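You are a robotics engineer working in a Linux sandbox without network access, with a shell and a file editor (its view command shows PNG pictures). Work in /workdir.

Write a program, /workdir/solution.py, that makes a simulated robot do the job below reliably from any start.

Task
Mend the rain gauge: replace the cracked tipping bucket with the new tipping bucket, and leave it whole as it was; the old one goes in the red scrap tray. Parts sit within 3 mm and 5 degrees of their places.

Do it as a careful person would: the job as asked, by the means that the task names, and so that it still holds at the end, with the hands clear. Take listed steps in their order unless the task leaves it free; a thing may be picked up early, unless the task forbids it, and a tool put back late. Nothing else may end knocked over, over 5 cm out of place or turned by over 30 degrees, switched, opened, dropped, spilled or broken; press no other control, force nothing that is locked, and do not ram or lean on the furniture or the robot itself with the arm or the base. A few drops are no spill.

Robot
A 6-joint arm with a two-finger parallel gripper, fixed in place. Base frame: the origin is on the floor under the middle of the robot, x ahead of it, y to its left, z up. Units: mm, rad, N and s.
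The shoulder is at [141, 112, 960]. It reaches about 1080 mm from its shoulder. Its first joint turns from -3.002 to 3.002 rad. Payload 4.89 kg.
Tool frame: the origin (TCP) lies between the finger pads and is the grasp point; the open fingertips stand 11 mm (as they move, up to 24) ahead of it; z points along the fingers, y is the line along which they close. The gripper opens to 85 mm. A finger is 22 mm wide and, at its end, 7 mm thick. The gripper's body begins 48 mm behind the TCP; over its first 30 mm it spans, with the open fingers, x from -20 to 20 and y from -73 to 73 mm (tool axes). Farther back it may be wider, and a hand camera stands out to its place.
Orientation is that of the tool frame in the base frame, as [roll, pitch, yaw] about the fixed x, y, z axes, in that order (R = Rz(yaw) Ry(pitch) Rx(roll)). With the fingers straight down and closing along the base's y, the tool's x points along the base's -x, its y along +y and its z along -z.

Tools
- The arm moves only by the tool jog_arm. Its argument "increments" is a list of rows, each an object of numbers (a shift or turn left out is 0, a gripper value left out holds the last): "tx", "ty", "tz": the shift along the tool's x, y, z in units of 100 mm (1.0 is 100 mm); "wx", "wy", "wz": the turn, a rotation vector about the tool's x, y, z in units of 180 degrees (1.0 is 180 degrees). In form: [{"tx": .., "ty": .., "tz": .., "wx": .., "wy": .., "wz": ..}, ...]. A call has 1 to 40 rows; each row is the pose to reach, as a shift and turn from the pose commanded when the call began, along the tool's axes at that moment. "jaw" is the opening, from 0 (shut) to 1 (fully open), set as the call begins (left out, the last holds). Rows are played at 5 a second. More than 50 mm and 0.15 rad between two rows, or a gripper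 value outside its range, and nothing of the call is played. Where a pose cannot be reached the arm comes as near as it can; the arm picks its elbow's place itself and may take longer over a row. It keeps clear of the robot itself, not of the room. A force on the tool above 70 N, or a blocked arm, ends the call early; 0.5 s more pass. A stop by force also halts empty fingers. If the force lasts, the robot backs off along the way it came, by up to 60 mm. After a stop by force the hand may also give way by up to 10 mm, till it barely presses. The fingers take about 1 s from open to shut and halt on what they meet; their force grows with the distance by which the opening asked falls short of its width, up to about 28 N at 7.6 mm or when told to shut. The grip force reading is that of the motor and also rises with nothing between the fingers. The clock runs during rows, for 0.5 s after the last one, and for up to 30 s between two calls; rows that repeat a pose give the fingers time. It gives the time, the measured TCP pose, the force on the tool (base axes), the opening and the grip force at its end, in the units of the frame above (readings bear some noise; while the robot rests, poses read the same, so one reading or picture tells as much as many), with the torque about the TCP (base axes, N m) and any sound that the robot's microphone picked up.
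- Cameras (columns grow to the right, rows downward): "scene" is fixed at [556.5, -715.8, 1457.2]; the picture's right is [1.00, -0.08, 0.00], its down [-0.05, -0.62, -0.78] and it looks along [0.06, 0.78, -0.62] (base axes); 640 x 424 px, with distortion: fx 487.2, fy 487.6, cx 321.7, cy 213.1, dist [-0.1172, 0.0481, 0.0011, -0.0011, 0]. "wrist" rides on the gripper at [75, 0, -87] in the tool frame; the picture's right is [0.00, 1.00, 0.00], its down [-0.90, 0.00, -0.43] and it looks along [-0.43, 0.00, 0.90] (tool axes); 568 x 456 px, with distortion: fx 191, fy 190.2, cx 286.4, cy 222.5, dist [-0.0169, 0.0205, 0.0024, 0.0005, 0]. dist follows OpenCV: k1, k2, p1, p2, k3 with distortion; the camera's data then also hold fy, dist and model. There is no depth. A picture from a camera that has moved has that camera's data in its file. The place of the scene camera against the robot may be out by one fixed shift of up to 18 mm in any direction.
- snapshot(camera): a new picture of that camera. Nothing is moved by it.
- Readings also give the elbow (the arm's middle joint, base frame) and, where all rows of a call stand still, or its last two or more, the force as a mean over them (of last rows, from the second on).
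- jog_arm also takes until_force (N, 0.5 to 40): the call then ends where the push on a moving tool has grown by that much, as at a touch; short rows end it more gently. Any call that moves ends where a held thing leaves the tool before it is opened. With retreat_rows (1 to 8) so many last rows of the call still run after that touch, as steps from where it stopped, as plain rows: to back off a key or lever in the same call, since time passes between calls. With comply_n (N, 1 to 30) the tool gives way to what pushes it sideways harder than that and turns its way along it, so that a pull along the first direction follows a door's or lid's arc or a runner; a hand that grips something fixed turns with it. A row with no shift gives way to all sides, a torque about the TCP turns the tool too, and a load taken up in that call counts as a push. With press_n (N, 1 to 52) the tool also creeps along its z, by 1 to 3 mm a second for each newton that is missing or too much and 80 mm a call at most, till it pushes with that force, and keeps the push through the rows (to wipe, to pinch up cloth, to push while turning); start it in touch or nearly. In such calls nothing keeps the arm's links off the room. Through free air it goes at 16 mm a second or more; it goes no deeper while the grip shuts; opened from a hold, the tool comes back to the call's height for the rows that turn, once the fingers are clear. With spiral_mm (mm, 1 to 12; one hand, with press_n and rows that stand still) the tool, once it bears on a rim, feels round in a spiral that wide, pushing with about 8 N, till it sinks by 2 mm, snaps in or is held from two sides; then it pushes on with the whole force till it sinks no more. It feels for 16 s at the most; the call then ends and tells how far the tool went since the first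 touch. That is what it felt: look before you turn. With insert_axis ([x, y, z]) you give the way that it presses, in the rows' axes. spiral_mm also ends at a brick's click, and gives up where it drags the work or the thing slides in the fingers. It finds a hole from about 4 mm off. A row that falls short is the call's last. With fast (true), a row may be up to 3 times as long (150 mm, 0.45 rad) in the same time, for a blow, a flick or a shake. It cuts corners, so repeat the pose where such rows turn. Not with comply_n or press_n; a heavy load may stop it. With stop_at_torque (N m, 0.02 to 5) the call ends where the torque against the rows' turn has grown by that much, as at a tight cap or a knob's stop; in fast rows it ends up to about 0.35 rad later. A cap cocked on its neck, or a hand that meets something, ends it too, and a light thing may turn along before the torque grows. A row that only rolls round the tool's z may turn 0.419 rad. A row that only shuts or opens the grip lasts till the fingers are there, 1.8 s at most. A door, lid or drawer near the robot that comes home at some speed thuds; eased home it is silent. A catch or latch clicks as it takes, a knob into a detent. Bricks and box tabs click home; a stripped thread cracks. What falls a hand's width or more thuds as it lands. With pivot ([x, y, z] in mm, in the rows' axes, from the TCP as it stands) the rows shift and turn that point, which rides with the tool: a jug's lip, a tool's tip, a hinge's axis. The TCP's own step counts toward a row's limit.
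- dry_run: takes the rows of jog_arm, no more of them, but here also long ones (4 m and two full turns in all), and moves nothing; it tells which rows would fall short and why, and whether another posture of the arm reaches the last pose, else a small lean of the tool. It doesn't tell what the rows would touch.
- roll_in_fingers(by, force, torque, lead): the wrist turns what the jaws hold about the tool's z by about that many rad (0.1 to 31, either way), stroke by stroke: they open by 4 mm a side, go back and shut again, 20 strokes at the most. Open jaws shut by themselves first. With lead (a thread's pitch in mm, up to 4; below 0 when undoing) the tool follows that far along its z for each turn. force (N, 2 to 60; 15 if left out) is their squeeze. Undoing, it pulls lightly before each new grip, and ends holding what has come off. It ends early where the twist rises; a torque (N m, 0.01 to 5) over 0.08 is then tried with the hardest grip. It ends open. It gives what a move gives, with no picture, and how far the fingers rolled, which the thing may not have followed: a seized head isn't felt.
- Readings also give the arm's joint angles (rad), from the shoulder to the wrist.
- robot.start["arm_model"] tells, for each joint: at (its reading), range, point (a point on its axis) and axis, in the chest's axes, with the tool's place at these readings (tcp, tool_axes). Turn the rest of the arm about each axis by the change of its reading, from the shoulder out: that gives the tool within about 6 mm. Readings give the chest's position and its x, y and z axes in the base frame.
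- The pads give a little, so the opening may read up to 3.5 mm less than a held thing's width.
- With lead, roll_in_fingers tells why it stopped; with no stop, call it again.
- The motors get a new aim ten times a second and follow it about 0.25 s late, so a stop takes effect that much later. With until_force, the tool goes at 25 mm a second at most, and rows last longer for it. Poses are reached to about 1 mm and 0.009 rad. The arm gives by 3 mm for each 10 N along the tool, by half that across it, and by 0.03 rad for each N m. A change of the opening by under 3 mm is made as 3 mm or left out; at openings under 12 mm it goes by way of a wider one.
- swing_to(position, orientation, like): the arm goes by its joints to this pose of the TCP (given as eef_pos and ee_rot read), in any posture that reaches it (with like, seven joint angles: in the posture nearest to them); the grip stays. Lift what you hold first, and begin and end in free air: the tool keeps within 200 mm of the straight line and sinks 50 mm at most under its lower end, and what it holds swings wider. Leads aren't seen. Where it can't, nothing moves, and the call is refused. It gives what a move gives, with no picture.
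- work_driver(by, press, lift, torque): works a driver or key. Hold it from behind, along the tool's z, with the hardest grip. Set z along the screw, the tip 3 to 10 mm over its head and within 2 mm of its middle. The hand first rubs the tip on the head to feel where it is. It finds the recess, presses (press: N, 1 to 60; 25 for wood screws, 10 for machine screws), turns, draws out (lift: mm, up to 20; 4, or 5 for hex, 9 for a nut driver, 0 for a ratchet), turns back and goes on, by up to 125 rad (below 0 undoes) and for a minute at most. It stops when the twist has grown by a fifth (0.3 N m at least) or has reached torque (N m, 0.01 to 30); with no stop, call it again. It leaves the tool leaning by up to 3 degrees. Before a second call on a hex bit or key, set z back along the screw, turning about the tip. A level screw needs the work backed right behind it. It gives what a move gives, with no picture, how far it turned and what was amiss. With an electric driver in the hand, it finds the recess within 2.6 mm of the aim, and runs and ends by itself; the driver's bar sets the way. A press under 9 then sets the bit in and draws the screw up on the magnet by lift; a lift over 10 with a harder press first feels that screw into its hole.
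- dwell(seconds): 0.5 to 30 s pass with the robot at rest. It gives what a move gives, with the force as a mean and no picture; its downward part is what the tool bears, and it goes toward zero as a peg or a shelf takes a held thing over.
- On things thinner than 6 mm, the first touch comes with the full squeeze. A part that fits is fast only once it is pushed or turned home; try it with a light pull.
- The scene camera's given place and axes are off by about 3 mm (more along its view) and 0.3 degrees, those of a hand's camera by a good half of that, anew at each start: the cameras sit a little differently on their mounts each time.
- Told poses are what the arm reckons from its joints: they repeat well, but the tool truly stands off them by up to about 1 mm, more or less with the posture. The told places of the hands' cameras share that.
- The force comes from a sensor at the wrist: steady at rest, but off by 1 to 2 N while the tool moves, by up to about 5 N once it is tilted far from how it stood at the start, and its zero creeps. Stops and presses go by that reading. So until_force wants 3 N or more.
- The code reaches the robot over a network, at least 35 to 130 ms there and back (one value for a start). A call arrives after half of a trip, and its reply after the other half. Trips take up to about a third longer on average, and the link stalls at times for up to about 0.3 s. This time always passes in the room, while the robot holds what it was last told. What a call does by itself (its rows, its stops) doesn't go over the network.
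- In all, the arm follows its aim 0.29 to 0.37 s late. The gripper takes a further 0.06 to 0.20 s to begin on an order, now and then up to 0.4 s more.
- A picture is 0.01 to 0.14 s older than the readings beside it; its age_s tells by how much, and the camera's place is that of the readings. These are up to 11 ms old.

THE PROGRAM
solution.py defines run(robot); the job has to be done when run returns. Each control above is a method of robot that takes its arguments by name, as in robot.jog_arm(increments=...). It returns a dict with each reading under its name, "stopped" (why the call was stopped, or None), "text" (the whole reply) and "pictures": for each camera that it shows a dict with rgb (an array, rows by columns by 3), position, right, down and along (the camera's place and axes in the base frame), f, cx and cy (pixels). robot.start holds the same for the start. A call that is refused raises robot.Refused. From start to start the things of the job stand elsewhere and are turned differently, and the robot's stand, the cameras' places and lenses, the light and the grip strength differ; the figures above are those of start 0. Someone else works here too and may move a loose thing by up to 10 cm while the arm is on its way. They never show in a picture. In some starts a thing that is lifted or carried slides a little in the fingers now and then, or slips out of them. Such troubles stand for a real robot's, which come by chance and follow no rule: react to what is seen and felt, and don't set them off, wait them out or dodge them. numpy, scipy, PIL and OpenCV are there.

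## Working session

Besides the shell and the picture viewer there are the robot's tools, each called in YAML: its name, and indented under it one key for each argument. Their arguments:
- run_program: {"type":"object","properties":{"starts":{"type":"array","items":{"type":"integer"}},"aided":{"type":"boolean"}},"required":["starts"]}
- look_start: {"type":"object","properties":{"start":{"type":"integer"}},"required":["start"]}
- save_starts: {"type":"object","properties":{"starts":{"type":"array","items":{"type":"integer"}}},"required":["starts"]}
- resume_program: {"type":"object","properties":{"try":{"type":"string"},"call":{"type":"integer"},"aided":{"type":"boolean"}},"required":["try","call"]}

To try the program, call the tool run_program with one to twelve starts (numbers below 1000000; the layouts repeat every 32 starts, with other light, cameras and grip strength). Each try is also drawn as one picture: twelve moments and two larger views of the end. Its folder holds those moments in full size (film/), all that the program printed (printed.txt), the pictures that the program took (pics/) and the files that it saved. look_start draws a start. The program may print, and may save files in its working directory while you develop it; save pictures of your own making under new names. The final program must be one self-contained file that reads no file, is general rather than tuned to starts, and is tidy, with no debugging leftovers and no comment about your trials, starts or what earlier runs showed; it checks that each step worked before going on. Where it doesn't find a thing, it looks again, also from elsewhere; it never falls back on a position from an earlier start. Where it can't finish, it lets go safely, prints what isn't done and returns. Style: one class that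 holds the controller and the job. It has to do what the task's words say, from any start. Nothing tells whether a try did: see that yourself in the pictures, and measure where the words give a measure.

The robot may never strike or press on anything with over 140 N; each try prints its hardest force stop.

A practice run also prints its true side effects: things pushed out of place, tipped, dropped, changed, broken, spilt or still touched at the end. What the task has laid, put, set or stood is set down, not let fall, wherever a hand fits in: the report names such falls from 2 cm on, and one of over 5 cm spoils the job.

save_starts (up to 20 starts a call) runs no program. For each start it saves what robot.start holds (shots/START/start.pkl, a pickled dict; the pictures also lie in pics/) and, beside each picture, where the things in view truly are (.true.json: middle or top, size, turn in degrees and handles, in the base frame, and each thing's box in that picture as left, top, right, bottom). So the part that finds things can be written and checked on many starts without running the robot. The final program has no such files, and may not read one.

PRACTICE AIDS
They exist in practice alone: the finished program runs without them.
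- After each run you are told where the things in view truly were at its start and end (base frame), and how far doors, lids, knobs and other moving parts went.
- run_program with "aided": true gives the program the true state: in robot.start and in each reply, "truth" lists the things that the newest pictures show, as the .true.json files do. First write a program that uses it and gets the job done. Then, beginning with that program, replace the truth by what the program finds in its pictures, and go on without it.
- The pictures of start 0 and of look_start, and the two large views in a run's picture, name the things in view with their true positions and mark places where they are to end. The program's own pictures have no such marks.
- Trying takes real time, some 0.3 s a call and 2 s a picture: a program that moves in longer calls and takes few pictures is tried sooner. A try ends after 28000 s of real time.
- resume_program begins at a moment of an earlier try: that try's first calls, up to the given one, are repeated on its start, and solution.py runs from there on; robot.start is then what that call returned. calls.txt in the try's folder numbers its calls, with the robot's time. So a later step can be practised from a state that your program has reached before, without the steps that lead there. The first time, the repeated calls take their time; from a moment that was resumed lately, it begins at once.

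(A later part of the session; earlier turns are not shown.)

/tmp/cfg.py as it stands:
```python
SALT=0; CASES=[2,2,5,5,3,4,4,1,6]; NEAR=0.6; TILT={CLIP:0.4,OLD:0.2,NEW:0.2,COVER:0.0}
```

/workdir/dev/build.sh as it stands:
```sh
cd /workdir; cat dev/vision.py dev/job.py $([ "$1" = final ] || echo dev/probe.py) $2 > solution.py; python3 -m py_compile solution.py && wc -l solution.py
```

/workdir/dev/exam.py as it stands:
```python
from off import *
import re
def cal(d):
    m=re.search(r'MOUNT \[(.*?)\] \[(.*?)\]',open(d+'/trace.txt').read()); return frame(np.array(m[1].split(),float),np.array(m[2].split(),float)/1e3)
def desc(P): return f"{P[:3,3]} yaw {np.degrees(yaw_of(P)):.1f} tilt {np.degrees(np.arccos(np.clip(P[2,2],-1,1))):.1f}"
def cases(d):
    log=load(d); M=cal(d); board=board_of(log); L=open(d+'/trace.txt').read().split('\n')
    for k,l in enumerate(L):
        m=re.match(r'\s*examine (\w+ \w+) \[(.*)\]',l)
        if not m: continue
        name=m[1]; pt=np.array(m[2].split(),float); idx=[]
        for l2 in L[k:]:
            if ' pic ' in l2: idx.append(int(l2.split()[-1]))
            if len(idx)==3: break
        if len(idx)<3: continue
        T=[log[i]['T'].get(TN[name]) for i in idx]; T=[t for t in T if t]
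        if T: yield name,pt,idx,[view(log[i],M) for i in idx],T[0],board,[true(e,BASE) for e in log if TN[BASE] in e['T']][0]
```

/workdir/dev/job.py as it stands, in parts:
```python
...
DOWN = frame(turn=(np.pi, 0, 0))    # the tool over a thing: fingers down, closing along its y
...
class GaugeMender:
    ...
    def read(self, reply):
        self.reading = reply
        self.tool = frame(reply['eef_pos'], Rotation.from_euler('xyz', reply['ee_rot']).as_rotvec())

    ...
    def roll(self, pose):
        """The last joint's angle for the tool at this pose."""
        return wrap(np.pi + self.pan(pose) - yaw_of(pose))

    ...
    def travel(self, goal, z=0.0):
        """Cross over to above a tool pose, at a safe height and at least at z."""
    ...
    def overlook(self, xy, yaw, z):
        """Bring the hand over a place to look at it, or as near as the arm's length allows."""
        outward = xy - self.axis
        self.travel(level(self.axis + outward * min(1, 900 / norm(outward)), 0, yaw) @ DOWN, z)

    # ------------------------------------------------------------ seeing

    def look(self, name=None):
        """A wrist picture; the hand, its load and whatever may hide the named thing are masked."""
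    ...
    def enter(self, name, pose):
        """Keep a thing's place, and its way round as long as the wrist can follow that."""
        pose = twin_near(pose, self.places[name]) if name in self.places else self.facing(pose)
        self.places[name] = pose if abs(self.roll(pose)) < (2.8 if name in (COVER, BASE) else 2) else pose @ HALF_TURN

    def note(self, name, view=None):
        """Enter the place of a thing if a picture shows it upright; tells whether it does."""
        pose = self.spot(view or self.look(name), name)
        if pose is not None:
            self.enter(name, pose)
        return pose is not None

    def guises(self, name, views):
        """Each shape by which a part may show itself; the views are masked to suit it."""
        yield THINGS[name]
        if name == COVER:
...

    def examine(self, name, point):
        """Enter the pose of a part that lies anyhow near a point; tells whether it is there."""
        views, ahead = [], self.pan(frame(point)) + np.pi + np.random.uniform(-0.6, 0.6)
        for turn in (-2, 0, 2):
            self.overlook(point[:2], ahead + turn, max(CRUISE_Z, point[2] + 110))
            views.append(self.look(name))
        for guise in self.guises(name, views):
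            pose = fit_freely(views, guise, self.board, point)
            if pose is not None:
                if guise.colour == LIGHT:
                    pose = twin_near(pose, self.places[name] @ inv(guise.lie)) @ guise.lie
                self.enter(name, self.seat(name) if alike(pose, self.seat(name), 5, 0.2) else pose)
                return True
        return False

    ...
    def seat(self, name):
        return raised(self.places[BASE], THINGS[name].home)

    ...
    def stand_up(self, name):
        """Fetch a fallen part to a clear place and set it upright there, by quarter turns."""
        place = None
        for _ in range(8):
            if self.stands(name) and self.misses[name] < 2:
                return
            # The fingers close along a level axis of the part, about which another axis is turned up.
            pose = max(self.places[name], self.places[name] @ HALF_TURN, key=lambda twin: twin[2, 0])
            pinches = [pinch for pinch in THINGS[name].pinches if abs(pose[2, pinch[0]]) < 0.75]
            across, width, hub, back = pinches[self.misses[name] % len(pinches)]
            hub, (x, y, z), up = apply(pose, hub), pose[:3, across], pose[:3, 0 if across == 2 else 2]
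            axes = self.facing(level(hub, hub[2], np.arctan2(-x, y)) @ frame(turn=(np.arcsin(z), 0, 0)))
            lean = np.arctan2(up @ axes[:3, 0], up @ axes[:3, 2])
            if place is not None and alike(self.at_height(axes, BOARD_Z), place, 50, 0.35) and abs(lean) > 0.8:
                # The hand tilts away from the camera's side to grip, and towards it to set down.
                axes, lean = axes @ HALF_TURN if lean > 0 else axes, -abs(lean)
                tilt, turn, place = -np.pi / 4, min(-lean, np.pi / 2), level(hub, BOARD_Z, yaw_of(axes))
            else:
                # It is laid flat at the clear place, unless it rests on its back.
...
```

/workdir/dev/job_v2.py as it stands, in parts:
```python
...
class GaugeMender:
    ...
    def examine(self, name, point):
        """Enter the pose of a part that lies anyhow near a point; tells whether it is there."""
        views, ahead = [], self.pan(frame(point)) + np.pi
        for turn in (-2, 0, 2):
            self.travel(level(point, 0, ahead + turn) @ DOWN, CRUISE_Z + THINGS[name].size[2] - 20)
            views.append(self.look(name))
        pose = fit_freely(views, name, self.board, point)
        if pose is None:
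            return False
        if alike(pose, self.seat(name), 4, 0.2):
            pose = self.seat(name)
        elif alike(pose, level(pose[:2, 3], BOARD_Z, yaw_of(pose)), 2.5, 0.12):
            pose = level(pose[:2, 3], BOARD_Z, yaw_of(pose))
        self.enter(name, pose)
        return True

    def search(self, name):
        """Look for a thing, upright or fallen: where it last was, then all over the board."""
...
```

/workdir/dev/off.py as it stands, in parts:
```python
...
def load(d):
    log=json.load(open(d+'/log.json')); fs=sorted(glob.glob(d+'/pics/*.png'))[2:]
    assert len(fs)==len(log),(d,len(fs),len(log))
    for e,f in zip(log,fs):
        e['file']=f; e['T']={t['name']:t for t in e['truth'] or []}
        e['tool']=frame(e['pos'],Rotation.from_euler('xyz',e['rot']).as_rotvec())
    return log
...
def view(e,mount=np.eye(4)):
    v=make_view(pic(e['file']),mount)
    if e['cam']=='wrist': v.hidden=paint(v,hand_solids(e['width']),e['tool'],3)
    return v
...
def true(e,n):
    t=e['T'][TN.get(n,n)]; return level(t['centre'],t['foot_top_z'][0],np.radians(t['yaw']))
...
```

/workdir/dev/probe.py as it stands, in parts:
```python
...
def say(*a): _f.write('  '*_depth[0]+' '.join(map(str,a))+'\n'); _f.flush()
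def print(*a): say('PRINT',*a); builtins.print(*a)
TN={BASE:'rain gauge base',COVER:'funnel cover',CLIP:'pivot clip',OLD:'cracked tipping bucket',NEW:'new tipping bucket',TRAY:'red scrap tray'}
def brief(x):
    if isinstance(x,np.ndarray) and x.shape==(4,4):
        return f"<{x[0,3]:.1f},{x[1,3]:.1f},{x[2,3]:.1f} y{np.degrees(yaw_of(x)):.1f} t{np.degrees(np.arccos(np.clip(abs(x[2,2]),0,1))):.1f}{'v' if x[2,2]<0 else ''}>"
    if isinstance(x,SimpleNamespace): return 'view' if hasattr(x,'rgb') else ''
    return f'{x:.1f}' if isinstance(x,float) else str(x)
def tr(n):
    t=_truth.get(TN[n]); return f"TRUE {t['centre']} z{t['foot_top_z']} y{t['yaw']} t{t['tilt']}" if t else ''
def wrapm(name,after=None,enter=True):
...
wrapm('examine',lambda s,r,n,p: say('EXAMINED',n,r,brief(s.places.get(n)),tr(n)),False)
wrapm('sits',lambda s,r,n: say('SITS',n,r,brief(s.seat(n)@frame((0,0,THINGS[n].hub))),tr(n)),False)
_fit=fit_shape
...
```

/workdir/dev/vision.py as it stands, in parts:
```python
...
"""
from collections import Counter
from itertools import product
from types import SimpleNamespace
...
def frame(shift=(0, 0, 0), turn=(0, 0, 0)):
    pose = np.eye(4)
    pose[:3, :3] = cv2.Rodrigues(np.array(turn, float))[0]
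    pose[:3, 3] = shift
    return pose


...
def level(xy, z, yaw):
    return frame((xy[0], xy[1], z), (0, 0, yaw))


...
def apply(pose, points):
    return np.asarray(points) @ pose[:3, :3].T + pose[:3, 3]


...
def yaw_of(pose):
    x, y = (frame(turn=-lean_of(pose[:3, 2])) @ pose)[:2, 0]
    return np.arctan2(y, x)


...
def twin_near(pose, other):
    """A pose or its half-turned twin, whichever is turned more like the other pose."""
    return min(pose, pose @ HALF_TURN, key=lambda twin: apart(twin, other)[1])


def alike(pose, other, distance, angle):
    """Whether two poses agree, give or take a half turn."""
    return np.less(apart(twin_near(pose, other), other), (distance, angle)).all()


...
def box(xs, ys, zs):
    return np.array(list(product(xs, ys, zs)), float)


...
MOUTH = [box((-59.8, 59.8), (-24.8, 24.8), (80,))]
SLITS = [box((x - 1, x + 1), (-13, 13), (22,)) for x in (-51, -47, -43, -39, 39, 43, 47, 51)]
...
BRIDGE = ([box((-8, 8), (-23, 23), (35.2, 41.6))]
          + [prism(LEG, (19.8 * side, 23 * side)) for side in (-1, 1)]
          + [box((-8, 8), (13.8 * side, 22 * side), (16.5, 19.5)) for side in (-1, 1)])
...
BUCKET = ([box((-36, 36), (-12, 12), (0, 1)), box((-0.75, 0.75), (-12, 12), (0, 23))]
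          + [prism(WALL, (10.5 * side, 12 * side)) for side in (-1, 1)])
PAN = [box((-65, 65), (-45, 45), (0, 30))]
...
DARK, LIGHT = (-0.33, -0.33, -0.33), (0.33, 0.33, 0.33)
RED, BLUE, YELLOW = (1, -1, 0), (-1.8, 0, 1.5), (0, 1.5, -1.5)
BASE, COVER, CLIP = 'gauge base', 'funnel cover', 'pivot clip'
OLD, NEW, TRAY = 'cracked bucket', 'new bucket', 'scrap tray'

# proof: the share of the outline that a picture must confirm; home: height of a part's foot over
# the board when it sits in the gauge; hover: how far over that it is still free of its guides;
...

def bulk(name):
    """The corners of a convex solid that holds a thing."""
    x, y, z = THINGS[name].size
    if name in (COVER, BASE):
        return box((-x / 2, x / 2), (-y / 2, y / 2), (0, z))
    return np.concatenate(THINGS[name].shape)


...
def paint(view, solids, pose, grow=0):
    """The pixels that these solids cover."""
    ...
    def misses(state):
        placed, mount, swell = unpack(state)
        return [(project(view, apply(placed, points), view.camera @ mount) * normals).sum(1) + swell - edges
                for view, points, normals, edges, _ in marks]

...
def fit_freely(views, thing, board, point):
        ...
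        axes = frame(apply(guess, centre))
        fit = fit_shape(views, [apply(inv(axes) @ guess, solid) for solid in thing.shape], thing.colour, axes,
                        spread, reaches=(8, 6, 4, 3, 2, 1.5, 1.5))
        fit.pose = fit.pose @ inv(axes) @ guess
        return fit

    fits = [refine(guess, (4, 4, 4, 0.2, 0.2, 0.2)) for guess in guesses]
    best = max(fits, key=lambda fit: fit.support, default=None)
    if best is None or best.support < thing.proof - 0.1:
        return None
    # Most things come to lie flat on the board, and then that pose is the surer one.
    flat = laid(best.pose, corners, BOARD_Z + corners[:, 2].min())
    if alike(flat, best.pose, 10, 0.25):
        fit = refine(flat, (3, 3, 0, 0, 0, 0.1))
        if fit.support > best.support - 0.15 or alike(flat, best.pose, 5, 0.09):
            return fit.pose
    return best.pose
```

View /tmp/m.png

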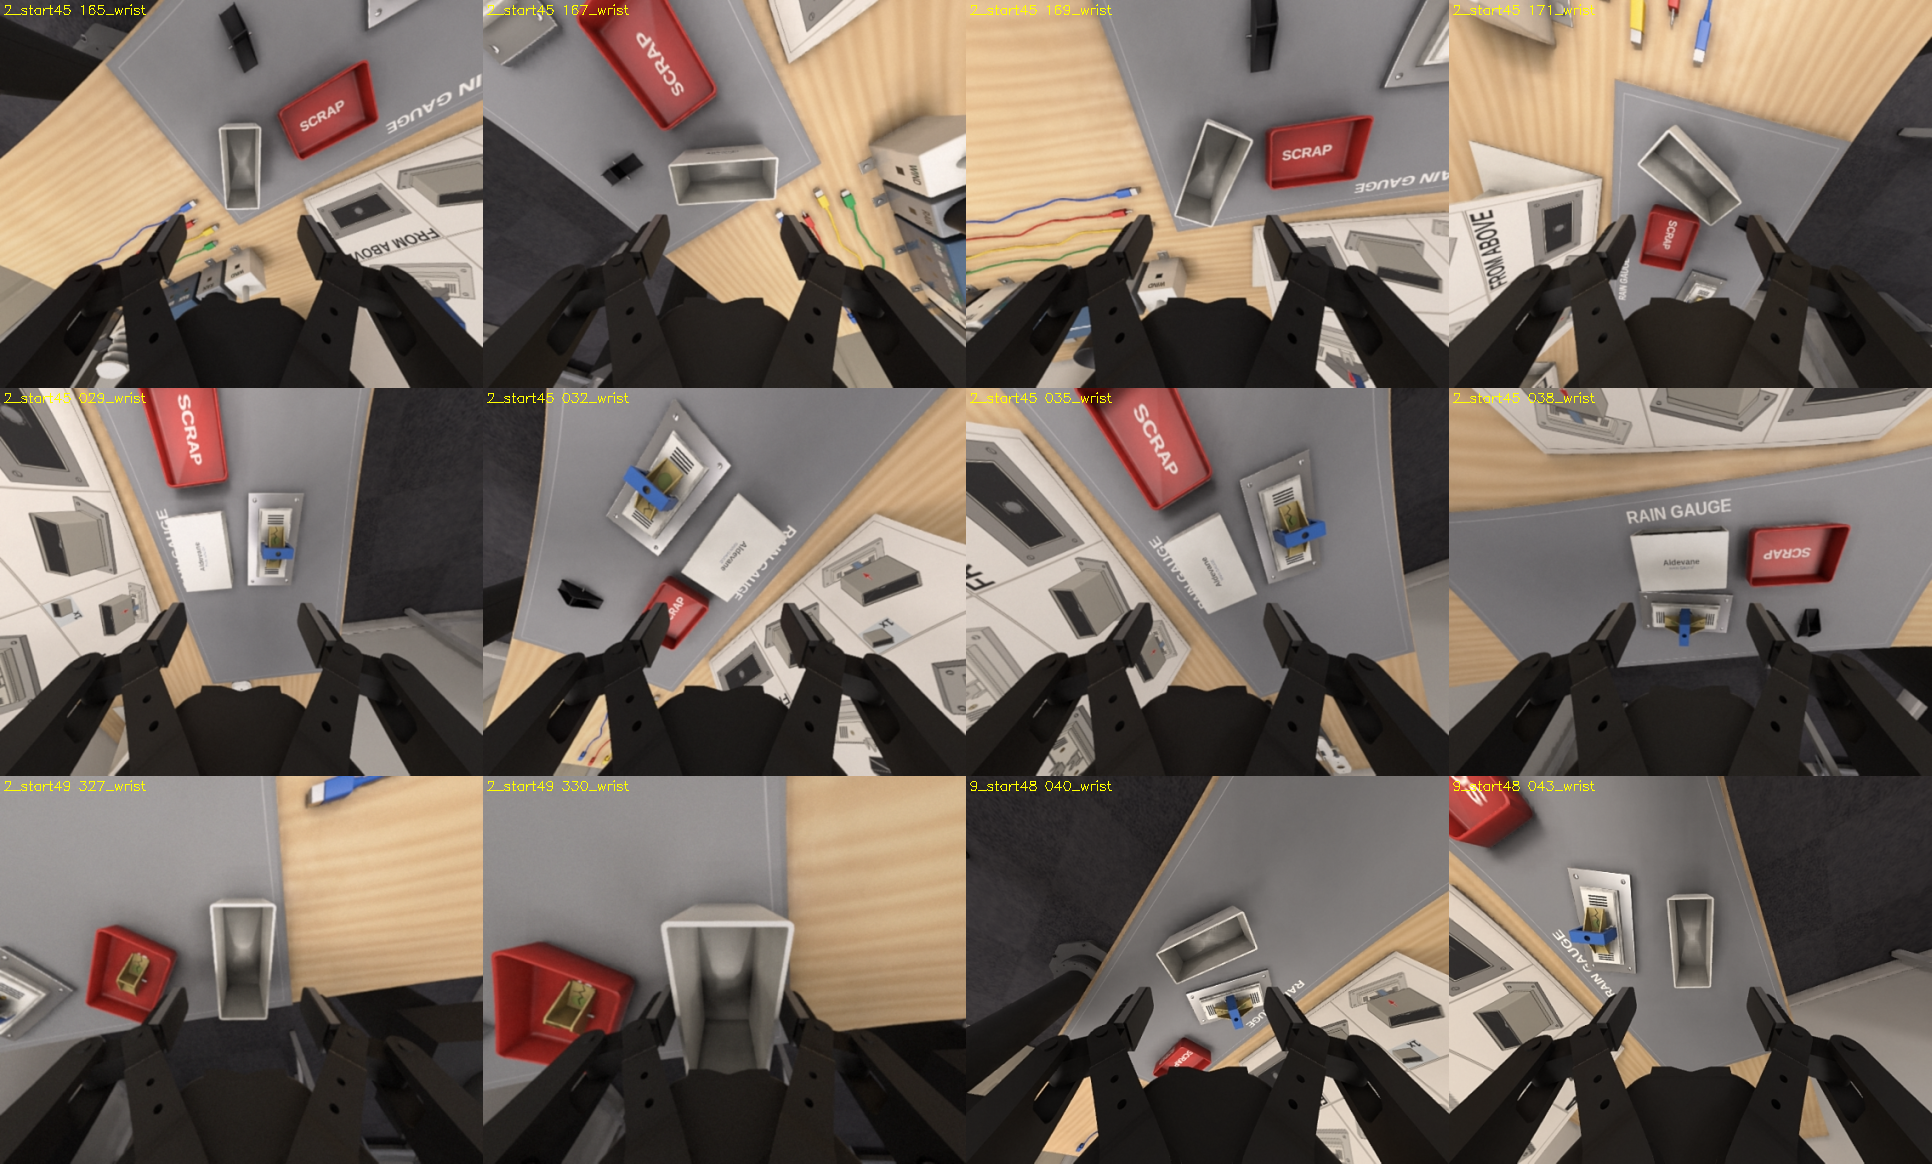

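```bash
cd /workdir
grep -v -E '  fit' runs/022_start57/trace.txt | awk '/DROP/{f=1} f' | cut -c1-200 | head -100; echo; grep -v -E '  fit' runs/022_start56/trace.txt | awk '/DROP/{f=1} f' | grep -B22 -A6 'PRINT Trouble: stopped' | cut -c1-200
```

```text
  DROP 4 new bucket f=0.94 tilt=0.06 <443.7,684.3,835.8 y-94.7 t3.3v> rel base [ 19.61 -10.36  97.8 ]
  #99 t=202.3 <450.3,697.4,835.4 y-94.7 t3.3v> e=[-0.1   0.41 -0.17] F=[0.5, 0.5, -0.7] w=41.9 g=0.1  
PRINT Trouble: test drop.
recover
  #100 t=203.4 <450.4,697.4,835.7 y-94.7 t3.3v> e=[0.   0.41 0.13] F=[0.6, 0.4, -0.5] w=41.9 g=0.1  
  #101 t=204.7 <450.5,697.3,869.7 y-94.7 t3.3v> e=[ 0.1   0.31 -0.3 ] F=[0.2, 0.6, -0.3] w=41.9 g=0.0  
  search new bucket
    #102 t=206.1 <443.2,683.1,949.9 y-94.7 t0.1v> e=[-0.42  0.36 -0.1 ] F=[0.4, -0.2, -0.3] w=41.9 g=0.2  
    #103 t=207.8 <443.2,683.1,949.7 y-94.7 t0.2v> e=[-0.29  0.25 -0.27] F=[0.0, -0.2, -0.3] w=85.1 g=0.0  
    #104 pic 30
    examine new bucket [456.56 689.32 750.7 ]
      #105 t=213.7 <456.6,689.1,870.4 y123.7 t0.1v> e=[ 0.04 -0.22  0.4 ] F=[0.5, 0.2, 0.2] w=85.1 g=0.1  
      #106 pic 31
      #107 t=218.7 <456.5,689.4,870.2 y-121.8 t0.2v> e=[-0.06  0.08  0.2 ] F=[0.0, 0.5, 0.6] w=85.1 g=0.1  
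      #108 pic 32
      #109 t=223.7 <456.5,689.6,870.1 y-7.2 t0.2v> e=[-0.06  0.28  0.1 ] F=[0.8, 0.5, 0.4] w=85.1 g=0.2  
      #110 pic 33
    EXAMINED new bucket True <454.8,666.9,763.0 y-89.1 t6.4> TRUE [455.0, 665.0, 774.0] z[758.0, 789.0] y-89.0 t7
  #111 t=235.7 <454.6,686.2,869.8 y-89.0 t1.0v> e=[ 0.64  0.06 -0.2 ] F=[1.1, 0.1, -0.8] w=85.1 g=0.1  
  #112 t=237.6 <454.6,686.2,869.8 y-88.9 t1.0v> e=[ 0.64  0.06 -0.2 ] F=[1.1, 0.3, -0.3] w=40.0 g=0.1  
  #113 t=242.6 <454.2,686.1,792.9 y-88.9 t1.0v> e=[ 0.24 -0.04  0.74] F=[0.5, 0.4, 0.6] w=40.0 g=0.0 STOP 
  GAP 0.7
  grip new bucket 24
    #114 t=244.2 <453.6,686.1,793.8 y-88.9 t0.9v> e=[-0.36 -0.04  0.87] F=[-1.3, -0.2, 3.1] w=32.6 g=34.0  
    #115 t=245.4 <454.1,685.8,792.7 y-88.9 t0.8v> e=[ 0.14 -0.34 -0.23] F=[-0.2, 0.1, 0.6] w=39.7 g=0.0  
PRINT Trouble: the fingers missed the new bucket.
recover
  #116 t=246.5 <454.2,685.8,792.7 y-88.9 t0.9v> e=[ 0.24 -0.34 -0.23] F=[-0.1, -0.1, 0.4] w=39.7 g=0.1  
  #117 t=248.2 <454.7,686.1,869.7 y-88.9 t0.9v> e=[ 0.74 -0.04 -0.3 ] F=[0.7, 0.2, 0.3] w=39.7 g=0.1  
  search new bucket
    #118 t=249.7 <455.4,666.7,949.3 y-88.9 t0.2v> e=[ 0.57 -0.23 -0.7 ] F=[0.4, 0.3, -0.1] w=39.7 g=0.0  
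    #119 t=251.6 <455.1,666.7,950.3 y-88.9 t0.2v> e=[ 0.1  -0.16  0.51] F=[0.6, 0.3, -0.6] w=85.1 g=0.1  
    #120 pic 34
    examine new bucket [453.85 689.59 750.7 ]
      #121 t=257.5 <453.6,689.5,869.7 y133.5 t0.3v> e=[-0.25 -0.09 -0.3 ] F=[0.6, -0.5, 0.4] w=85.1 g=0.1  
      #122 pic 35
      #123 t=262.4 <453.7,689.6,869.9 y-112.0 t0.4v> e=[-0.15  0.01 -0.1 ] F=[0.3, 0.3, -0.1] w=85.1 g=0.0  
      #124 pic 36
      #125 t=267.4 <453.9,689.6,870.1 y2.6 t0.2v> e=[0.05 0.01 0.1 ] F=[0.6, 0.4, 0.5] w=85.1 g=0.0  
      #126 pic 37
    EXAMINED new bucket True <454.7,666.8,762.8 y-89.0 t6.1> TRUE [455.0, 665.0, 774.0] z[758.0, 789.0] y-89.0 t7
  #127 t=282.5 <455.0,664.8,869.8 y-178.8 t6.2v> e=[ 0.32  0.01 -0.2 ] F=[0.5, 0.3, -0.5] w=85.1 g=0.0  
  #128 t=283.6 <454.8,665.2,869.9 y-178.7 t6.2v> e=[ 0.02  0.41 -0.04] F=[0.6, 0.0, -0.3] w=85.1 g=0.1  
  #129 t=289.1 <454.1,664.8,782.0 y-178.7 t6.2v> e=[-0.58  0.01  0.74] F=[0.3, -0.2, 1.1] w=85.1 g=0.1  
  GAP 0.7
  grip new bucket 72
    #130 t=291.6 <454.7,665.4,788.3 y-178.9 t5.8v> e=[0.19 0.61 6.82] F=[-1.4, -1.0, 13.7] w=60.2 g=29.6  
    #131 t=294.3 <455.3,666.4,791.9 y-179.0 t5.6v> e=[ 0.79  1.61 10.42] F=[0.5, 0.1, -0.1] w=84.8 g=0.0  
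PRINT Trouble: the fingers missed the new bucket.
recover
  #132 t=295.4 <455.3,666.4,791.9 y-179.0 t5.6v> e=[ 0.79  1.61 10.42] F=[0.4, 0.2, -0.2] w=84.8 g=0.0  
  #133 t=297.1 <454.6,664.9,869.8 y-179.0 t6.2v> e=[ 0.09  0.11 -0.2 ] F=[0.7, -0.1, -1.1] w=84.8 g=0.1  
  search new bucket
    #134 t=301.4 <455.4,666.8,950.3 y-88.7 t0.4v> e=[0.68 0.03 0.3 ] F=[0.3, 0.0, -0.5] w=84.8 g=0.0  
    #135 t=302.5 <455.5,666.8,950.2 y-88.8 t0.4v> e=[0.57 0.02 0.11] F=[0.2, 0.7, -0.6] w=84.8 g=0.0  
    #136 pic 38
    examine new bucket [351.38 561.36 750.7 ]
      #137 t=308.2 <351.8,561.2,870.7 y137.4 t0.3v> e=[ 0.42 -0.16  0.7 ] F=[0.7, 0.6, 0.2] w=84.8 g=0.0  
      #138 pic 39
      #139 t=313.2 <351.6,561.3,870.4 y-108.1 t0.3v> e=[ 0.22 -0.06  0.4 ] F=[0.5, 0.8, 0.1] w=84.8 g=0.2  
      #140 pic 40
      #141 t=318.2 <351.7,561.4,869.9 y6.4 t0.3v> e=[ 0.32  0.04 -0.1 ] F=[-0.5, 0.4, 0.0] w=84.8 g=0.1  
      #142 pic 41
    EXAMINED new bucket False <454.7,666.8,762.8 y-89.0 t6.1> TRUE [353.0, 553.0, 861.0] z[842.0, 880.0] y97.0 t11
    SPOT new bucket None TRUE [353.0, 553.0, 861.0] z[842.0, 880.0] y97.0 t11
    #143 t=326.4 <385.9,664.5,949.6 y-178.5 t0.0v> e=[ 0.01  0.18 -0.4 ] F=[-0.1, 0.6, -0.7] w=84.8 g=0.1  
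    #144 t=327.5 <386.0,664.5,949.7 y-178.5 t0.1v> e=[ 0.11  0.12 -0.18] F=[-0.1, 0.4, -0.3] w=84.8 g=0.1  
    #145 pic 42
    examine new bucket [468.59 474.63 750.7 ]
      #146 t=332.4 <469.1,474.5,869.7 y69.6 t0.3v> e=[ 0.51 -0.13 -0.3 ] F=[0.0, 1.0, -0.1] w=84.8 g=0.0  
      #147 pic 43
      #148 t=337.4 <469.0,474.9,869.6 y-175.8 t0.3v> e=[ 0.41  0.27 -0.4 ] F=[0.5, -0.5, 0.0] w=84.8 g=0.0  
      #149 pic 44
      #150 t=342.4 <469.1,475.0,869.9 y-61.5 t0.3v> e=[ 0.51  0.37 -0.1 ] F=[0.8, -0.2, -0.3] w=84.8 g=0.1  
      #151 pic 45
    EXAMINED new bucket False <454.7,666.8,762.8 y-89.0 t6.1> TRUE [462.0, 471.0, 861.0] z[842.0, 880.0] y29.0 t12
    examine new bucket [212.06 704.92 750.7 ]
      #152 t=353.5 <211.2,704.2,870.5 y123.6 t0.1v> e=[-0.86 -0.72  0.5 ] F=[0.5, -0.4, -0.5] w=84.8 g=0.0  
      #153 pic 46
      #154 t=358.5 <211.7,704.7,870.8 y-121.6 t0.2v> e=[-0.36 -0.22  0.8 ] F=[0.7, -0.2, 0.0] w=84.8 g=0.1  
      #155 pic 47
      #156 t=363.4 <211.7,704.7,870.7 y-7.3 t0.4v> e=[-0.36 -0.22  0.7 ] F=[0.4, -0.6, -0.2] w=84.8 g=0.0  
      #157 pic 48
    EXAMINED new bucket False <454.7,666.8,762.8 y-89.0 t6.1> TRUE [211.0, 696.0, 861.0] z[842.0, 880.0] y84.0 t11
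    SPOT new bucket None TRUE [211.0, 696.0, 861.0] z[842.0, 880.0] y84.0 t11
    #158 t=374.4 <355.6,849.6,950.3 y-178.8 t2.9v> e=[ 0.05 -0.49  0.3 ] F=[0.2, 0.3, -0.2] w=84.8 g=0.2  
    #159 t=375.5 <355.5,849.6,950.6 y-178.8 t3.0v> e=[-0.07 -0.34  0.51] F=[0.7, 0.1, -0.2] w=84.8 g=0.0  
    #160 pic 49
    examine new bucket [266.48 735.89 750.7 ]
      #161 t=378.2 <266.5,735.7,870.4 y137.3 t0.2v> e=[ 0.02 -0.19  0.4 ] F=[0.7, -0.1, 0.3] w=84.8 g=0.1  
      #162 pic 50
      #163 t=383.2 <266.5,735.7,870.0 y-108.0 t0.3v> e=[ 0.02 -0.19  0.  ] F=[0.9, 0.1, -0.2] w=84.8 g=0.1  
      #164 pic 51
      #165 t=388.3 <266.6,735.8,870.5 y6.8 t0.4v> e=[ 0.12 -0.09  0.5 ] F=[-0.1, -0.4, -0.7] w=84.8 g=0.0  
      #166 pic 52
    EXAMINED new bucket False <454.7,666.8,762.8 y-89.0 t6.1> TRUE [268.0, 727.0, 861.0] z[842.0, 880.0] y98.0 t12
    examine new bucket [210.18 844.93 750.7 ]
      #167 t=401.6 <209.5,844.4,870.2 y156.8 t0.1v> e=[-0.68 -0.53  0.2 ] F=[0.5, 0.2, -0.6] w=84.8 g=0.0  
      #168 pic 53
      #169 t=406.6 <209.5,844.4,870.2 y-88.9 t0.1v> e=[-0.68 -0.53  0.2 ] F=[0.3, -0.6, -0.2] w=84.8 g=0.0  

recover
  #100 t=198.6 <734.3,-495.8,831.4 y126.5 t2.0v> e=[-0.49 -0.49 -0.17] F=[-0.2, 0.9, -0.3] w=42.0 g=0.0  
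  #101 t=199.9 <734.8,-495.2,870.3 y126.5 t2.0v> e=[0.01 0.11 0.3 ] F=[0.1, 0.1, -0.4] w=42.0 g=0.0  
  search new bucket
    #102 t=201.3 <722.0,-487.6,950.2 y126.5 t0.1v> e=[-0.46 -0.28  0.2 ] F=[1.0, 0.4, 0.3] w=42.0 g=0.2  
    #103 t=203.2 <722.0,-487.6,950.1 y126.5 t0.1v> e=[-0.32 -0.2   0.04] F=[0.7, 0.3, 0.3] w=85.2 g=0.1  
    #104 pic 30
    examine new bucket [ 724.6  -485.58  750.7 ]
      #105 t=207.8 <724.9,-485.9,870.1 y26.4 t0.3v> e=[ 0.3  -0.32  0.1 ] F=[0.0, 0.1, 0.9] w=85.2 g=0.1  
      #106 pic 31
      #107 t=212.7 <725.0,-485.8,870.2 y141.0 t0.1v> e=[ 0.4  -0.22  0.2 ] F=[0.6, -0.4, 1.0] w=85.2 g=0.0  
      #108 pic 32
      #109 t=217.7 <724.9,-485.9,869.8 y-104.5 t0.1v> e=[ 0.3  -0.32 -0.2 ] F=[0.4, 1.3, -0.6] w=85.2 g=0.0  
      #110 pic 33
    EXAMINED new bucket True <713.2,-480.0,769.9 y124.0 t35.4> TRUE [717.0, -477.0, 779.0] z[756.0, 802.0] y-55.0 t36
  #111 t=230.9 <737.6,-487.3,870.2 y122.2 t35.0v> e=[0.06 0.17 0.2 ] F=[-0.1, 0.2, -1.0] w=85.2 g=0.0  
  #112 t=232.8 <737.6,-487.4,870.2 y122.3 t35.0v> e=[0.06 0.07 0.2 ] F=[0.0, 0.2, -1.0] w=40.4 g=0.1  
  #113 t=236.9 <737.7,-487.3,808.7 y122.2 t35.0v> e=[ 0.16  0.17 15.05] F=[0.3, 0.2, 0.0] w=40.4 g=0.0 STOP 
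  GAP 15.1
  #114 t=238.1 <737.6,-487.0,810.9 y122.3 t35.0v> e=[0.06 0.47 0.17] F=[0.4, 0.4, 0.1] w=40.4 g=0.0  
  grip new bucket 24
    #115 t=240.2 <737.9,-486.6,811.0 y122.2 t35.0v> e=[0.36 0.87 0.27] F=[1.0, 0.7, 0.4] w=0.0 g=22.0 STOP ['stopped in row 2: the held thing left the tool; the commanded pose is now the measured one'
PRINT Trouble: stopped in row 2: the held thing left the tool; the commanded pose is now the measured one.
recover
  #116 t=241.8 <737.8,-486.7,811.1 y122.2 t35.0v> e=[-0.1 -0.1  0.1] F=[0.4, 0.3, -0.7] w=34.1 g=0.1  
  #117 t=243.3 <738.0,-486.9,870.7 y122.2 t35.0v> e=[ 0.1 -0.3  0.7] F=[1.2, 0.9, -1.8] w=34.1 g=0.1  
  search new bucket
    #118 t=245.6 <713.4,-479.4,950.2 y124.3 t0.2v> e=[0.21 0.58 0.2 ] F=[-0.1, 0.2, 0.1] w=34.1 g=0.1  
    #119 t=247.3 <713.4,-479.3,950.2 y124.3 t0.2v> e=[0.15 0.51 0.14] F=[-0.5, 0.2, 0.3] w=85.2 g=0.0  
```

```bash
cd /workdir && cat > /tmp/s.py <<'E'
from exam import *
def shade(view,pose):
    grey=view.rgb.mean(2)
    inner=paint(view,MOUTH,pose)&~view.hidden; outer=paint(view,MOUTH,pose,4)&~view.hidden
    if inner.sum()<200: return None
    return np.median(grey[inner])/np.percentile(grey[outer],97), np.median(grey[inner])
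for d in sorted(glob.glob('runs/022_*'))+sorted(glob.glob('runs/017_*'))+['runs/019_start48']:
    log=load(d); M=cal(d); up=[];dn=[]
    for e in log:
        t=e['T'].get(TN[COVER])
        if not t or e['cam']!='wrist' or t['tilt'] not in (0,180): continue
        if norm(np.array(t['centre'][:2])-e['pos'][:2])>200: continue
        s=shade(view(e,M),true(e,COVER))
        if s: (up if t['tilt']==0 else dn).append(s)
    f=lambda a: f"{len(a)} {np.min(a,0)} {np.max(a,0)}" if a else '-'
    print(d[5:],'up',f(up),'down',f(dn))
E
PYTHONPATH=$PYTHONPATH:dev python3 /tmp/s.py
```

```text
022_start45 up 6 [ 0.13 24.  ] [ 0.33 68.  ] down 102 [ 0.38 85.  ] [  0.69 159.  ]
022_start46 up 23 [ 0.11 17.67] [ 0.35 72.67] down -
022_start47 up 34 [ 0.12 24.  ] [ 0.33 71.33] down -
022_start48 up 44 [ 0.1 16. ] [ 0.3 63. ] down -
022_start49 up 27 [ 0.11 17.  ] [ 0.38 73.  ] down 95 [ 0.41 78.  ] [  0.72 143.  ]
022_start51 up 29 [ 0.1  15.33] [ 0.35 75.67] down -
022_start56 up 41 [ 0.12 23.67] [ 0.95 95.67] down -
022_start57 up 97 [ 0.12 17.33] [ 0.74 68.33] down -
022_start58 up 23 [ 0.12 23.67] [ 0.3  75.67] down -
022_start59 up 20 [ 0.12 21.33] [  0.39 100.33] down -
022_start60 up 26 [ 0.12 25.  ] [ 0.38 94.  ] down -
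022_start61 up 24 [ 0.11 25.67] [ 0.31 64.67] down -
017_start32 up 16 [ 0.14 28.67] [ 0.3  64.33] down -
017_start33 up 30 [ 0.11 22.  ] [ 0.3  68.33] down -
017_start34 up 15 [ 0.11 14.33] [ 0.34 71.67] down -
017_start35 up 17 [ 0.12 24.33] [ 0.28 68.33] down -
017_start36 up 28 [ 0.11 14.67] [ 0.26 52.67] down -
017_start37 up 28 [ 0.13 24.33] [  0.95 115.67] down -
017_start38 up 19 [ 0.1  15.67] [ 0.24 47.33] down -
017_start39 up 30 [ 0.12 25.  ] [ 0.38 75.67] down -
017_start40 up 14 [ 0.12 20.  ] [ 0.37 78.33] down -
017_start41 up 29 [ 0.11 18.33] [ 0.3  68.33] down -
017_start42 up 24 [ 0.14 27.33] [ 0.33 76.  ] down -
017_start43 up 29 [ 0.11 17.  ] [ 0.97 86.33] down -
019_start48 up 7 [ 0.1 17. ] [ 0.24 52.33] down 14 [ 0.42 76.  ] [  0.63 147.  ]
```

```bash
cd /workdir && cat > /tmp/s.py <<'E'
from exam import *
def shade(view,pose):
    grey=view.rgb.mean(2)
    whole=paint(view,MOUTH,pose); inner=whole&~view.hidden; outer=paint(view,MOUTH,pose,4)&~view.hidden
    if inner.sum()<0.6*whole.sum() or inner.sum()<200: return None
    rim=np.percentile(grey[outer],97)
    return np.percentile(grey[inner],25)/rim,np.median(grey[inner])/rim,np.percentile(grey[inner],75)/rim
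U=[];D=[]
for d in sorted(glob.glob('runs/022_*'))+sorted(glob.glob('runs/017_*'))+sorted(glob.glob('runs/020_*'))+['runs/019_start48']:
    log=load(d); M=cal(d)
    for k,e in enumerate(log):
        t=e['T'].get(TN[COVER])
        if not t or e['cam']!='wrist' or t['tilt'] not in (0,180): continue
        if norm(np.array(t['centre'][:2])-e['pos'][:2])>(60 if k>0 else 250): continue
        s=shade(view(e,M),true(e,COVER))
        if s: (U if t['tilt']==0 else D).append(s)
for a in (U,D): print(len(a)); print(np.percentile(a,[0,1,10,50,90,99,100],axis=0).T)
E
PYTHONPATH=$PYTHONPATH:dev python3 /tmp/s.py
```

```text
555
[[0.07 0.08 0.09 0.12 0.18 0.24 0.27]
 [0.09 0.1  0.11 0.15 0.24 0.36 0.43]
 [0.11 0.12 0.13 0.21 0.36 0.47 0.5 ]]
78
[[0.26 0.28 0.32 0.4  0.44 0.49 0.5 ]
 [0.41 0.42 0.45 0.49 0.54 0.58 0.59]
 [0.48 0.51 0.54 0.61 0.67 0.71 0.73]]
```

```bash
cd /workdir && python3 - <<'E'
s=open('/tmp/s.py').read()
s=s.replace("if s: (U if t['tilt']==0 else D).append(s)","if s and e['pos'][2]-t['foot_top_z'][1]>40 and k>0: (U if t['tilt']==0 else D).append(s)\n        if s and t['tilt']==0 and s[1]>0.33: print(d,k,np.round(s,2),e['pos'][2]-t['foot_top_z'][1],e['width'],norm(np.array(t['centre'][:2])-e['pos'][:2]).round())")
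open('/tmp/s.py','w').write(s)
E
PYTHONPATH=$PYTHONPATH:dev python3 /tmp/s.py
```

```text
runs/022_start45 0 [0.18 0.33 0.38] 185.70000000000005 85.2 174.0
runs/022_start49 0 [0.2  0.38 0.47] 186.10000000000002 85.1 178.0
runs/022_start51 0 [0.17 0.35 0.41] 185.29999999999995 85.0 162.0
runs/022_start56 0 [0.21 0.34 0.47] 186.20000000000005 85.2 176.0
runs/017_start34 0 [0.24 0.34 0.48] 186.29999999999995 85.1 174.0
runs/017_start37 0 [0.21 0.34 0.5 ] 186.10000000000002 85.0 163.0
runs/017_start39 0 [0.2  0.38 0.45] 186.10000000000002 85.2 165.0
runs/017_start40 0 [0.2  0.37 0.43] 186.10000000000002 85.1 164.0
runs/017_start43 0 [0.2  0.43 0.48] 185.70000000000005 85.3 162.0
runs/020_start44 0 [0.21 0.35 0.4 ] 186.5 85.1 165.0
runs/020_start45 0 [0.18 0.34 0.38] 186.0 85.2 174.0
runs/020_start47 0 [0.24 0.33 0.44] 186.0 85.2 181.0
runs/020_start49 0 [0.2  0.37 0.45] 186.10000000000002 85.1 178.0
runs/020_start51 0 [0.17 0.35 0.4 ] 185.79999999999995 85.0 162.0
runs/020_start52 0 [0.17 0.36 0.4 ] 185.89999999999998 85.0 180.0
runs/020_start54 0 [0.18 0.37 0.44] 185.89999999999998 85.3 170.0
188
[[0.11 0.11 0.12 0.14 0.19 0.2  0.2 ]
 [0.13 0.13 0.15 0.18 0.24 0.26 0.29]
 [0.17 0.17 0.21 0.29 0.37 0.41 0.43]]
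62
[[0.33 0.34 0.37 0.4  0.44 0.49 0.5 ]
 [0.44 0.44 0.46 0.5  0.56 0.58 0.59]
 [0.54 0.55 0.58 0.62 0.67 0.72 0.73]]
```

```bash
cd /workdir && cp dev/job.py dev/job_v4.py && cp dev/vision.py dev/vision_v4.py && python3 - <<'E'
j=open('dev/job.py').read(); v=open('dev/vision.py').read()
def rep(s,a,b,n=1):
    assert s.count(a)==n,(s.count(a),a); return s.replace(a,b)

a=v.index("# proof: the share"); b=v.index("def bulk(name):")
v=v[:a]+'''# A way to take a fallen part: the axis along which the fingers close, the width there, the point at
# which they aim, how far the TCP stays behind it, and the part's tilts that allow this.
Pinch = namedtuple('Pinch', 'across width aim back tilts', defaults=[8, (0, np.pi)])
COVER_PINCHES = [Pinch(1, 54, (0, 0, 40)), Pinch(2, 80, (0, 0, 40))]
CLIP_PINCHES = [Pinch(1, 46, (0, 0, 20), 12), Pinch(0, 16, (0, 0, 20)), Pinch(2, 6.4, (0, 0, 38.4))]
BUCKET_PINCHES = [Pinch(1, 24, (0, 0, 8), 27.5, (0, 1)), Pinch(1, 24, (20, 0, 6), 21),
                  Pinch(1, 24, (-20, 0, 6), 21), Pinch(0, 72, (0, 0, 8), 8, (0.8, 2.3))]

# proof: the share of the outline that a picture must confirm; home: height of a part's foot over
# the board when it sits in the gauge; hover: how far over that it is still free of its guides;
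# grip: height of the TCP over the foot; hub: height of the point about which it rocks in its seat.
THINGS = {
    BASE: SimpleNamespace(shape=SLITS, colour=DARK, proof=0.55, size=(170, 90, 38)),
    TRAY: SimpleNamespace(shape=PAN, colour=RED, size=(130, 90, 30)),
    COVER: SimpleNamespace(shape=MOUTH, colour=DARK, proof=0.55, size=(124, 54, 80),
                           home=16.4, hover=12, grip=58, hub=40, pinches=COVER_PINCHES),
    CLIP: SimpleNamespace(shape=BRIDGE, colour=BLUE, proof=0.6, size=(16, 46, 42),
                          home=22, hover=20, grip=32, hub=20, pinches=CLIP_PINCHES),
    OLD: SimpleNamespace(shape=BUCKET, colour=YELLOW, proof=0.6, size=(72, 24, 23),
                         home=30, hover=14, grip=35.5, hub=8, pinches=BUCKET_PINCHES),
    NEW: SimpleNamespace(shape=BUCKET, colour=DARK, proof=0.45, size=(72, 24, 23),
                         home=30, hover=14, grip=35.5, hub=8, pinches=BUCKET_PINCHES),
}

# A fallen cover is known by the bright side, end or rim that it turns up; lie is its pose under
# that face, but for the way in which its mouth points.
FACES = [SimpleNamespace(shape=[box((-x, x), (-y, y), (z,))], colour=LIGHT, proof=0.7,
                         lie=frame((0, 0, z / 2), turn) @ frame((0, 0, -40)))
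         for x, y, z, turn in ((62, 40, 54, (np.pi / 2, 0, 0)), (40, 27, 124, (0, np.pi / 2, 0)),
                               (62, 27, 80, (0, 0, 0)))]
OVERTURNED = frame((0, 0, 80), (np.pi, 0, 0))


'''+v[b:]
v=rep(v,"from collections import Counter\n","from collections import Counter, namedtuple\n")

j=rep(j,"""            pinches = [pinch for pinch in THINGS[name].pinches if abs(pose[2, pinch[0]]) < 0.75]
            across, width, hub, back = pinches[self.misses[name] % len(pinches)]
""","""            pinches = [pinch for pinch in THINGS[name].pinches if abs(pose[2, pinch.across]) < 0.75
                       and pinch.tilts[0] <= np.arccos(np.clip(pose[2, 2], -1, 1)) <= pinch.tilts[1]]
            across, width, hub, back, _ = pinches[self.misses[name] % len(pinches)]
""")
j=rep(j,"""        outward = xy - self.axis
        self.travel(level(self.axis + outward * min(1, 900 / norm(outward)), 0, yaw) @ DOWN, z)
""","""        outward = xy - self.axis
        station = level(self.axis + outward * min(1, 900 / norm(outward)), 0, yaw)
        beyond = self.roll(station) - np.clip(self.roll(station), -2.8, 2.8)
        self.travel(station @ frame(turn=(0, 0, beyond)) @ DOWN, z)
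""")
j=rep(j,"or as near as the arm's length allows","or as near as arm and wrist allow")
j=rep(j,"""            if pose is not None:
                if guise.colour == LIGHT:
                    pose = twin_near(pose, self.places[name] @ inv(guise.lie)) @ guise.lie
                self.enter(name, self.seat(name) if alike(pose, self.seat(name), 5, 0.2) else pose)
                return True
        return False
""","""            if pose is None:
                continue
            if guise.colour == LIGHT:
                pose = twin_near(pose, self.places[name] @ inv(guise.lie)) @ guise.lie
            if name == COVER and self.shade(pose) > (0.37 if pose[2, 2] > 0.7 else self.shade(pose @ OVERTURNED)):
                pose = pose @ OVERTURNED
            self.enter(name, self.seat(name) if alike(pose, self.seat(name), 5, 0.2) else pose)
            return True
        return False
""")
j=rep(j,"""    def examine(self, name, point):
""","""    def shade(self, pose):
        \"\"\"How bright, against its rim, the cover is inside where this pose puts its black funnel.\"\"\"
        yaw = yaw_of(self.aim) if pose[2, 2] > 0.7 else np.arctan2(pose[1, 2], pose[0, 2])
        self.overlook(apply(pose, (0, 0, 120))[:2], yaw, apply(pose, bulk(COVER))[:, 2].max() + 55)
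        view = self.look()
        inside, with_rim = (view.rgb.mean(2)[paint(view, MOUTH, pose, grow) & ~view.hidden] for grow in (0, 4))
        return np.median(inside) / np.percentile(with_rim, 97)

    def examine(self, name, point):
""")
v=rep(v,"""    if best is None or best.support < thing.proof - 0.1:
        return None
""","""    if best is None or best.support < thing.proof - 0.1 or norm(apply(best.pose, centre) - point) > 100:
        return None
""")
open('dev/job.py','w').write(j); open('dev/vision.py','w').write(v)
p=open('dev/probe.py').read()
p=rep(p,"wrapm('sits'","wrapm('shade',lambda s,r,P: say(f'SHADE {r:.2f}',brief(P),tr(COVER)),False)\nwrapm('sits'")
open('dev/probe.py','w').write(p)
E
echo 'SALT=1; CASES=[1,6,1,6,1,6,4,4,3]; NEAR=1.0; TILT={CLIP:0.4,OLD:0.3,NEW:0.3,COVER:0.0}' > /tmp/cfg.py
cat dev/drop.py | sed -n 14,22p; sh dev/build.sh dev "dev/drop.py /tmp/cfg.py"
```

```text
    goal=(s.free_place(name) if _plan['picks']<3 else s.places[TRAY] if name==OLD else s.seat(name))@inv(s.hold)
    near=rng.random()<NEAR
    f=rng.uniform(0,1); d=norm(goal[:2,3]-s.aim[:2,3]); way=np.r_[(goal[:2,3]-s.aim[:2,3])/d,0]
    if near: f=rng.uniform(0,min(1,55/d)); f=f if _plan['picks']<4 and not (name==OLD and rng.random()<.5) else 1-f
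    z=s.safe_height(goal); s.rise(z)
    A=s.aim; yaw=yaw_of(A)+f*wrap(yaw_of(goal)-yaw_of(A))
    P=level(A[:2,3]+f*(goal[:2,3]-A[:2,3]),z,yaw)@DOWN
    tilt=rng.uniform(-1,1)*TILT[name]
    s.move(s.reachable(P@frame(turn=(0,tilt,0))),90)
1245 solution.py
```

```bash
cd /workdir && sed -i 's|if near: f=rng.uniform(0,min(1,55/d));|if near: f=min(1,rng.uniform(*RANGE[name])/d);|' dev/drop.py && echo 'SALT=1; CASES=[1,6,1,6,1,6,4,4,3]; NEAR=1.0; TILT={CLIP:0.4,OLD:0.3,NEW:0.3,COVER:0.0}; RANGE={CLIP:(0,55),OLD:(5,55),NEW:(5,55),COVER:(15,70)}' > /tmp/cfg.py; sh dev/build.sh dev "dev/drop.py /tmp/cfg.py"
```

```text
1245 solution.py
```

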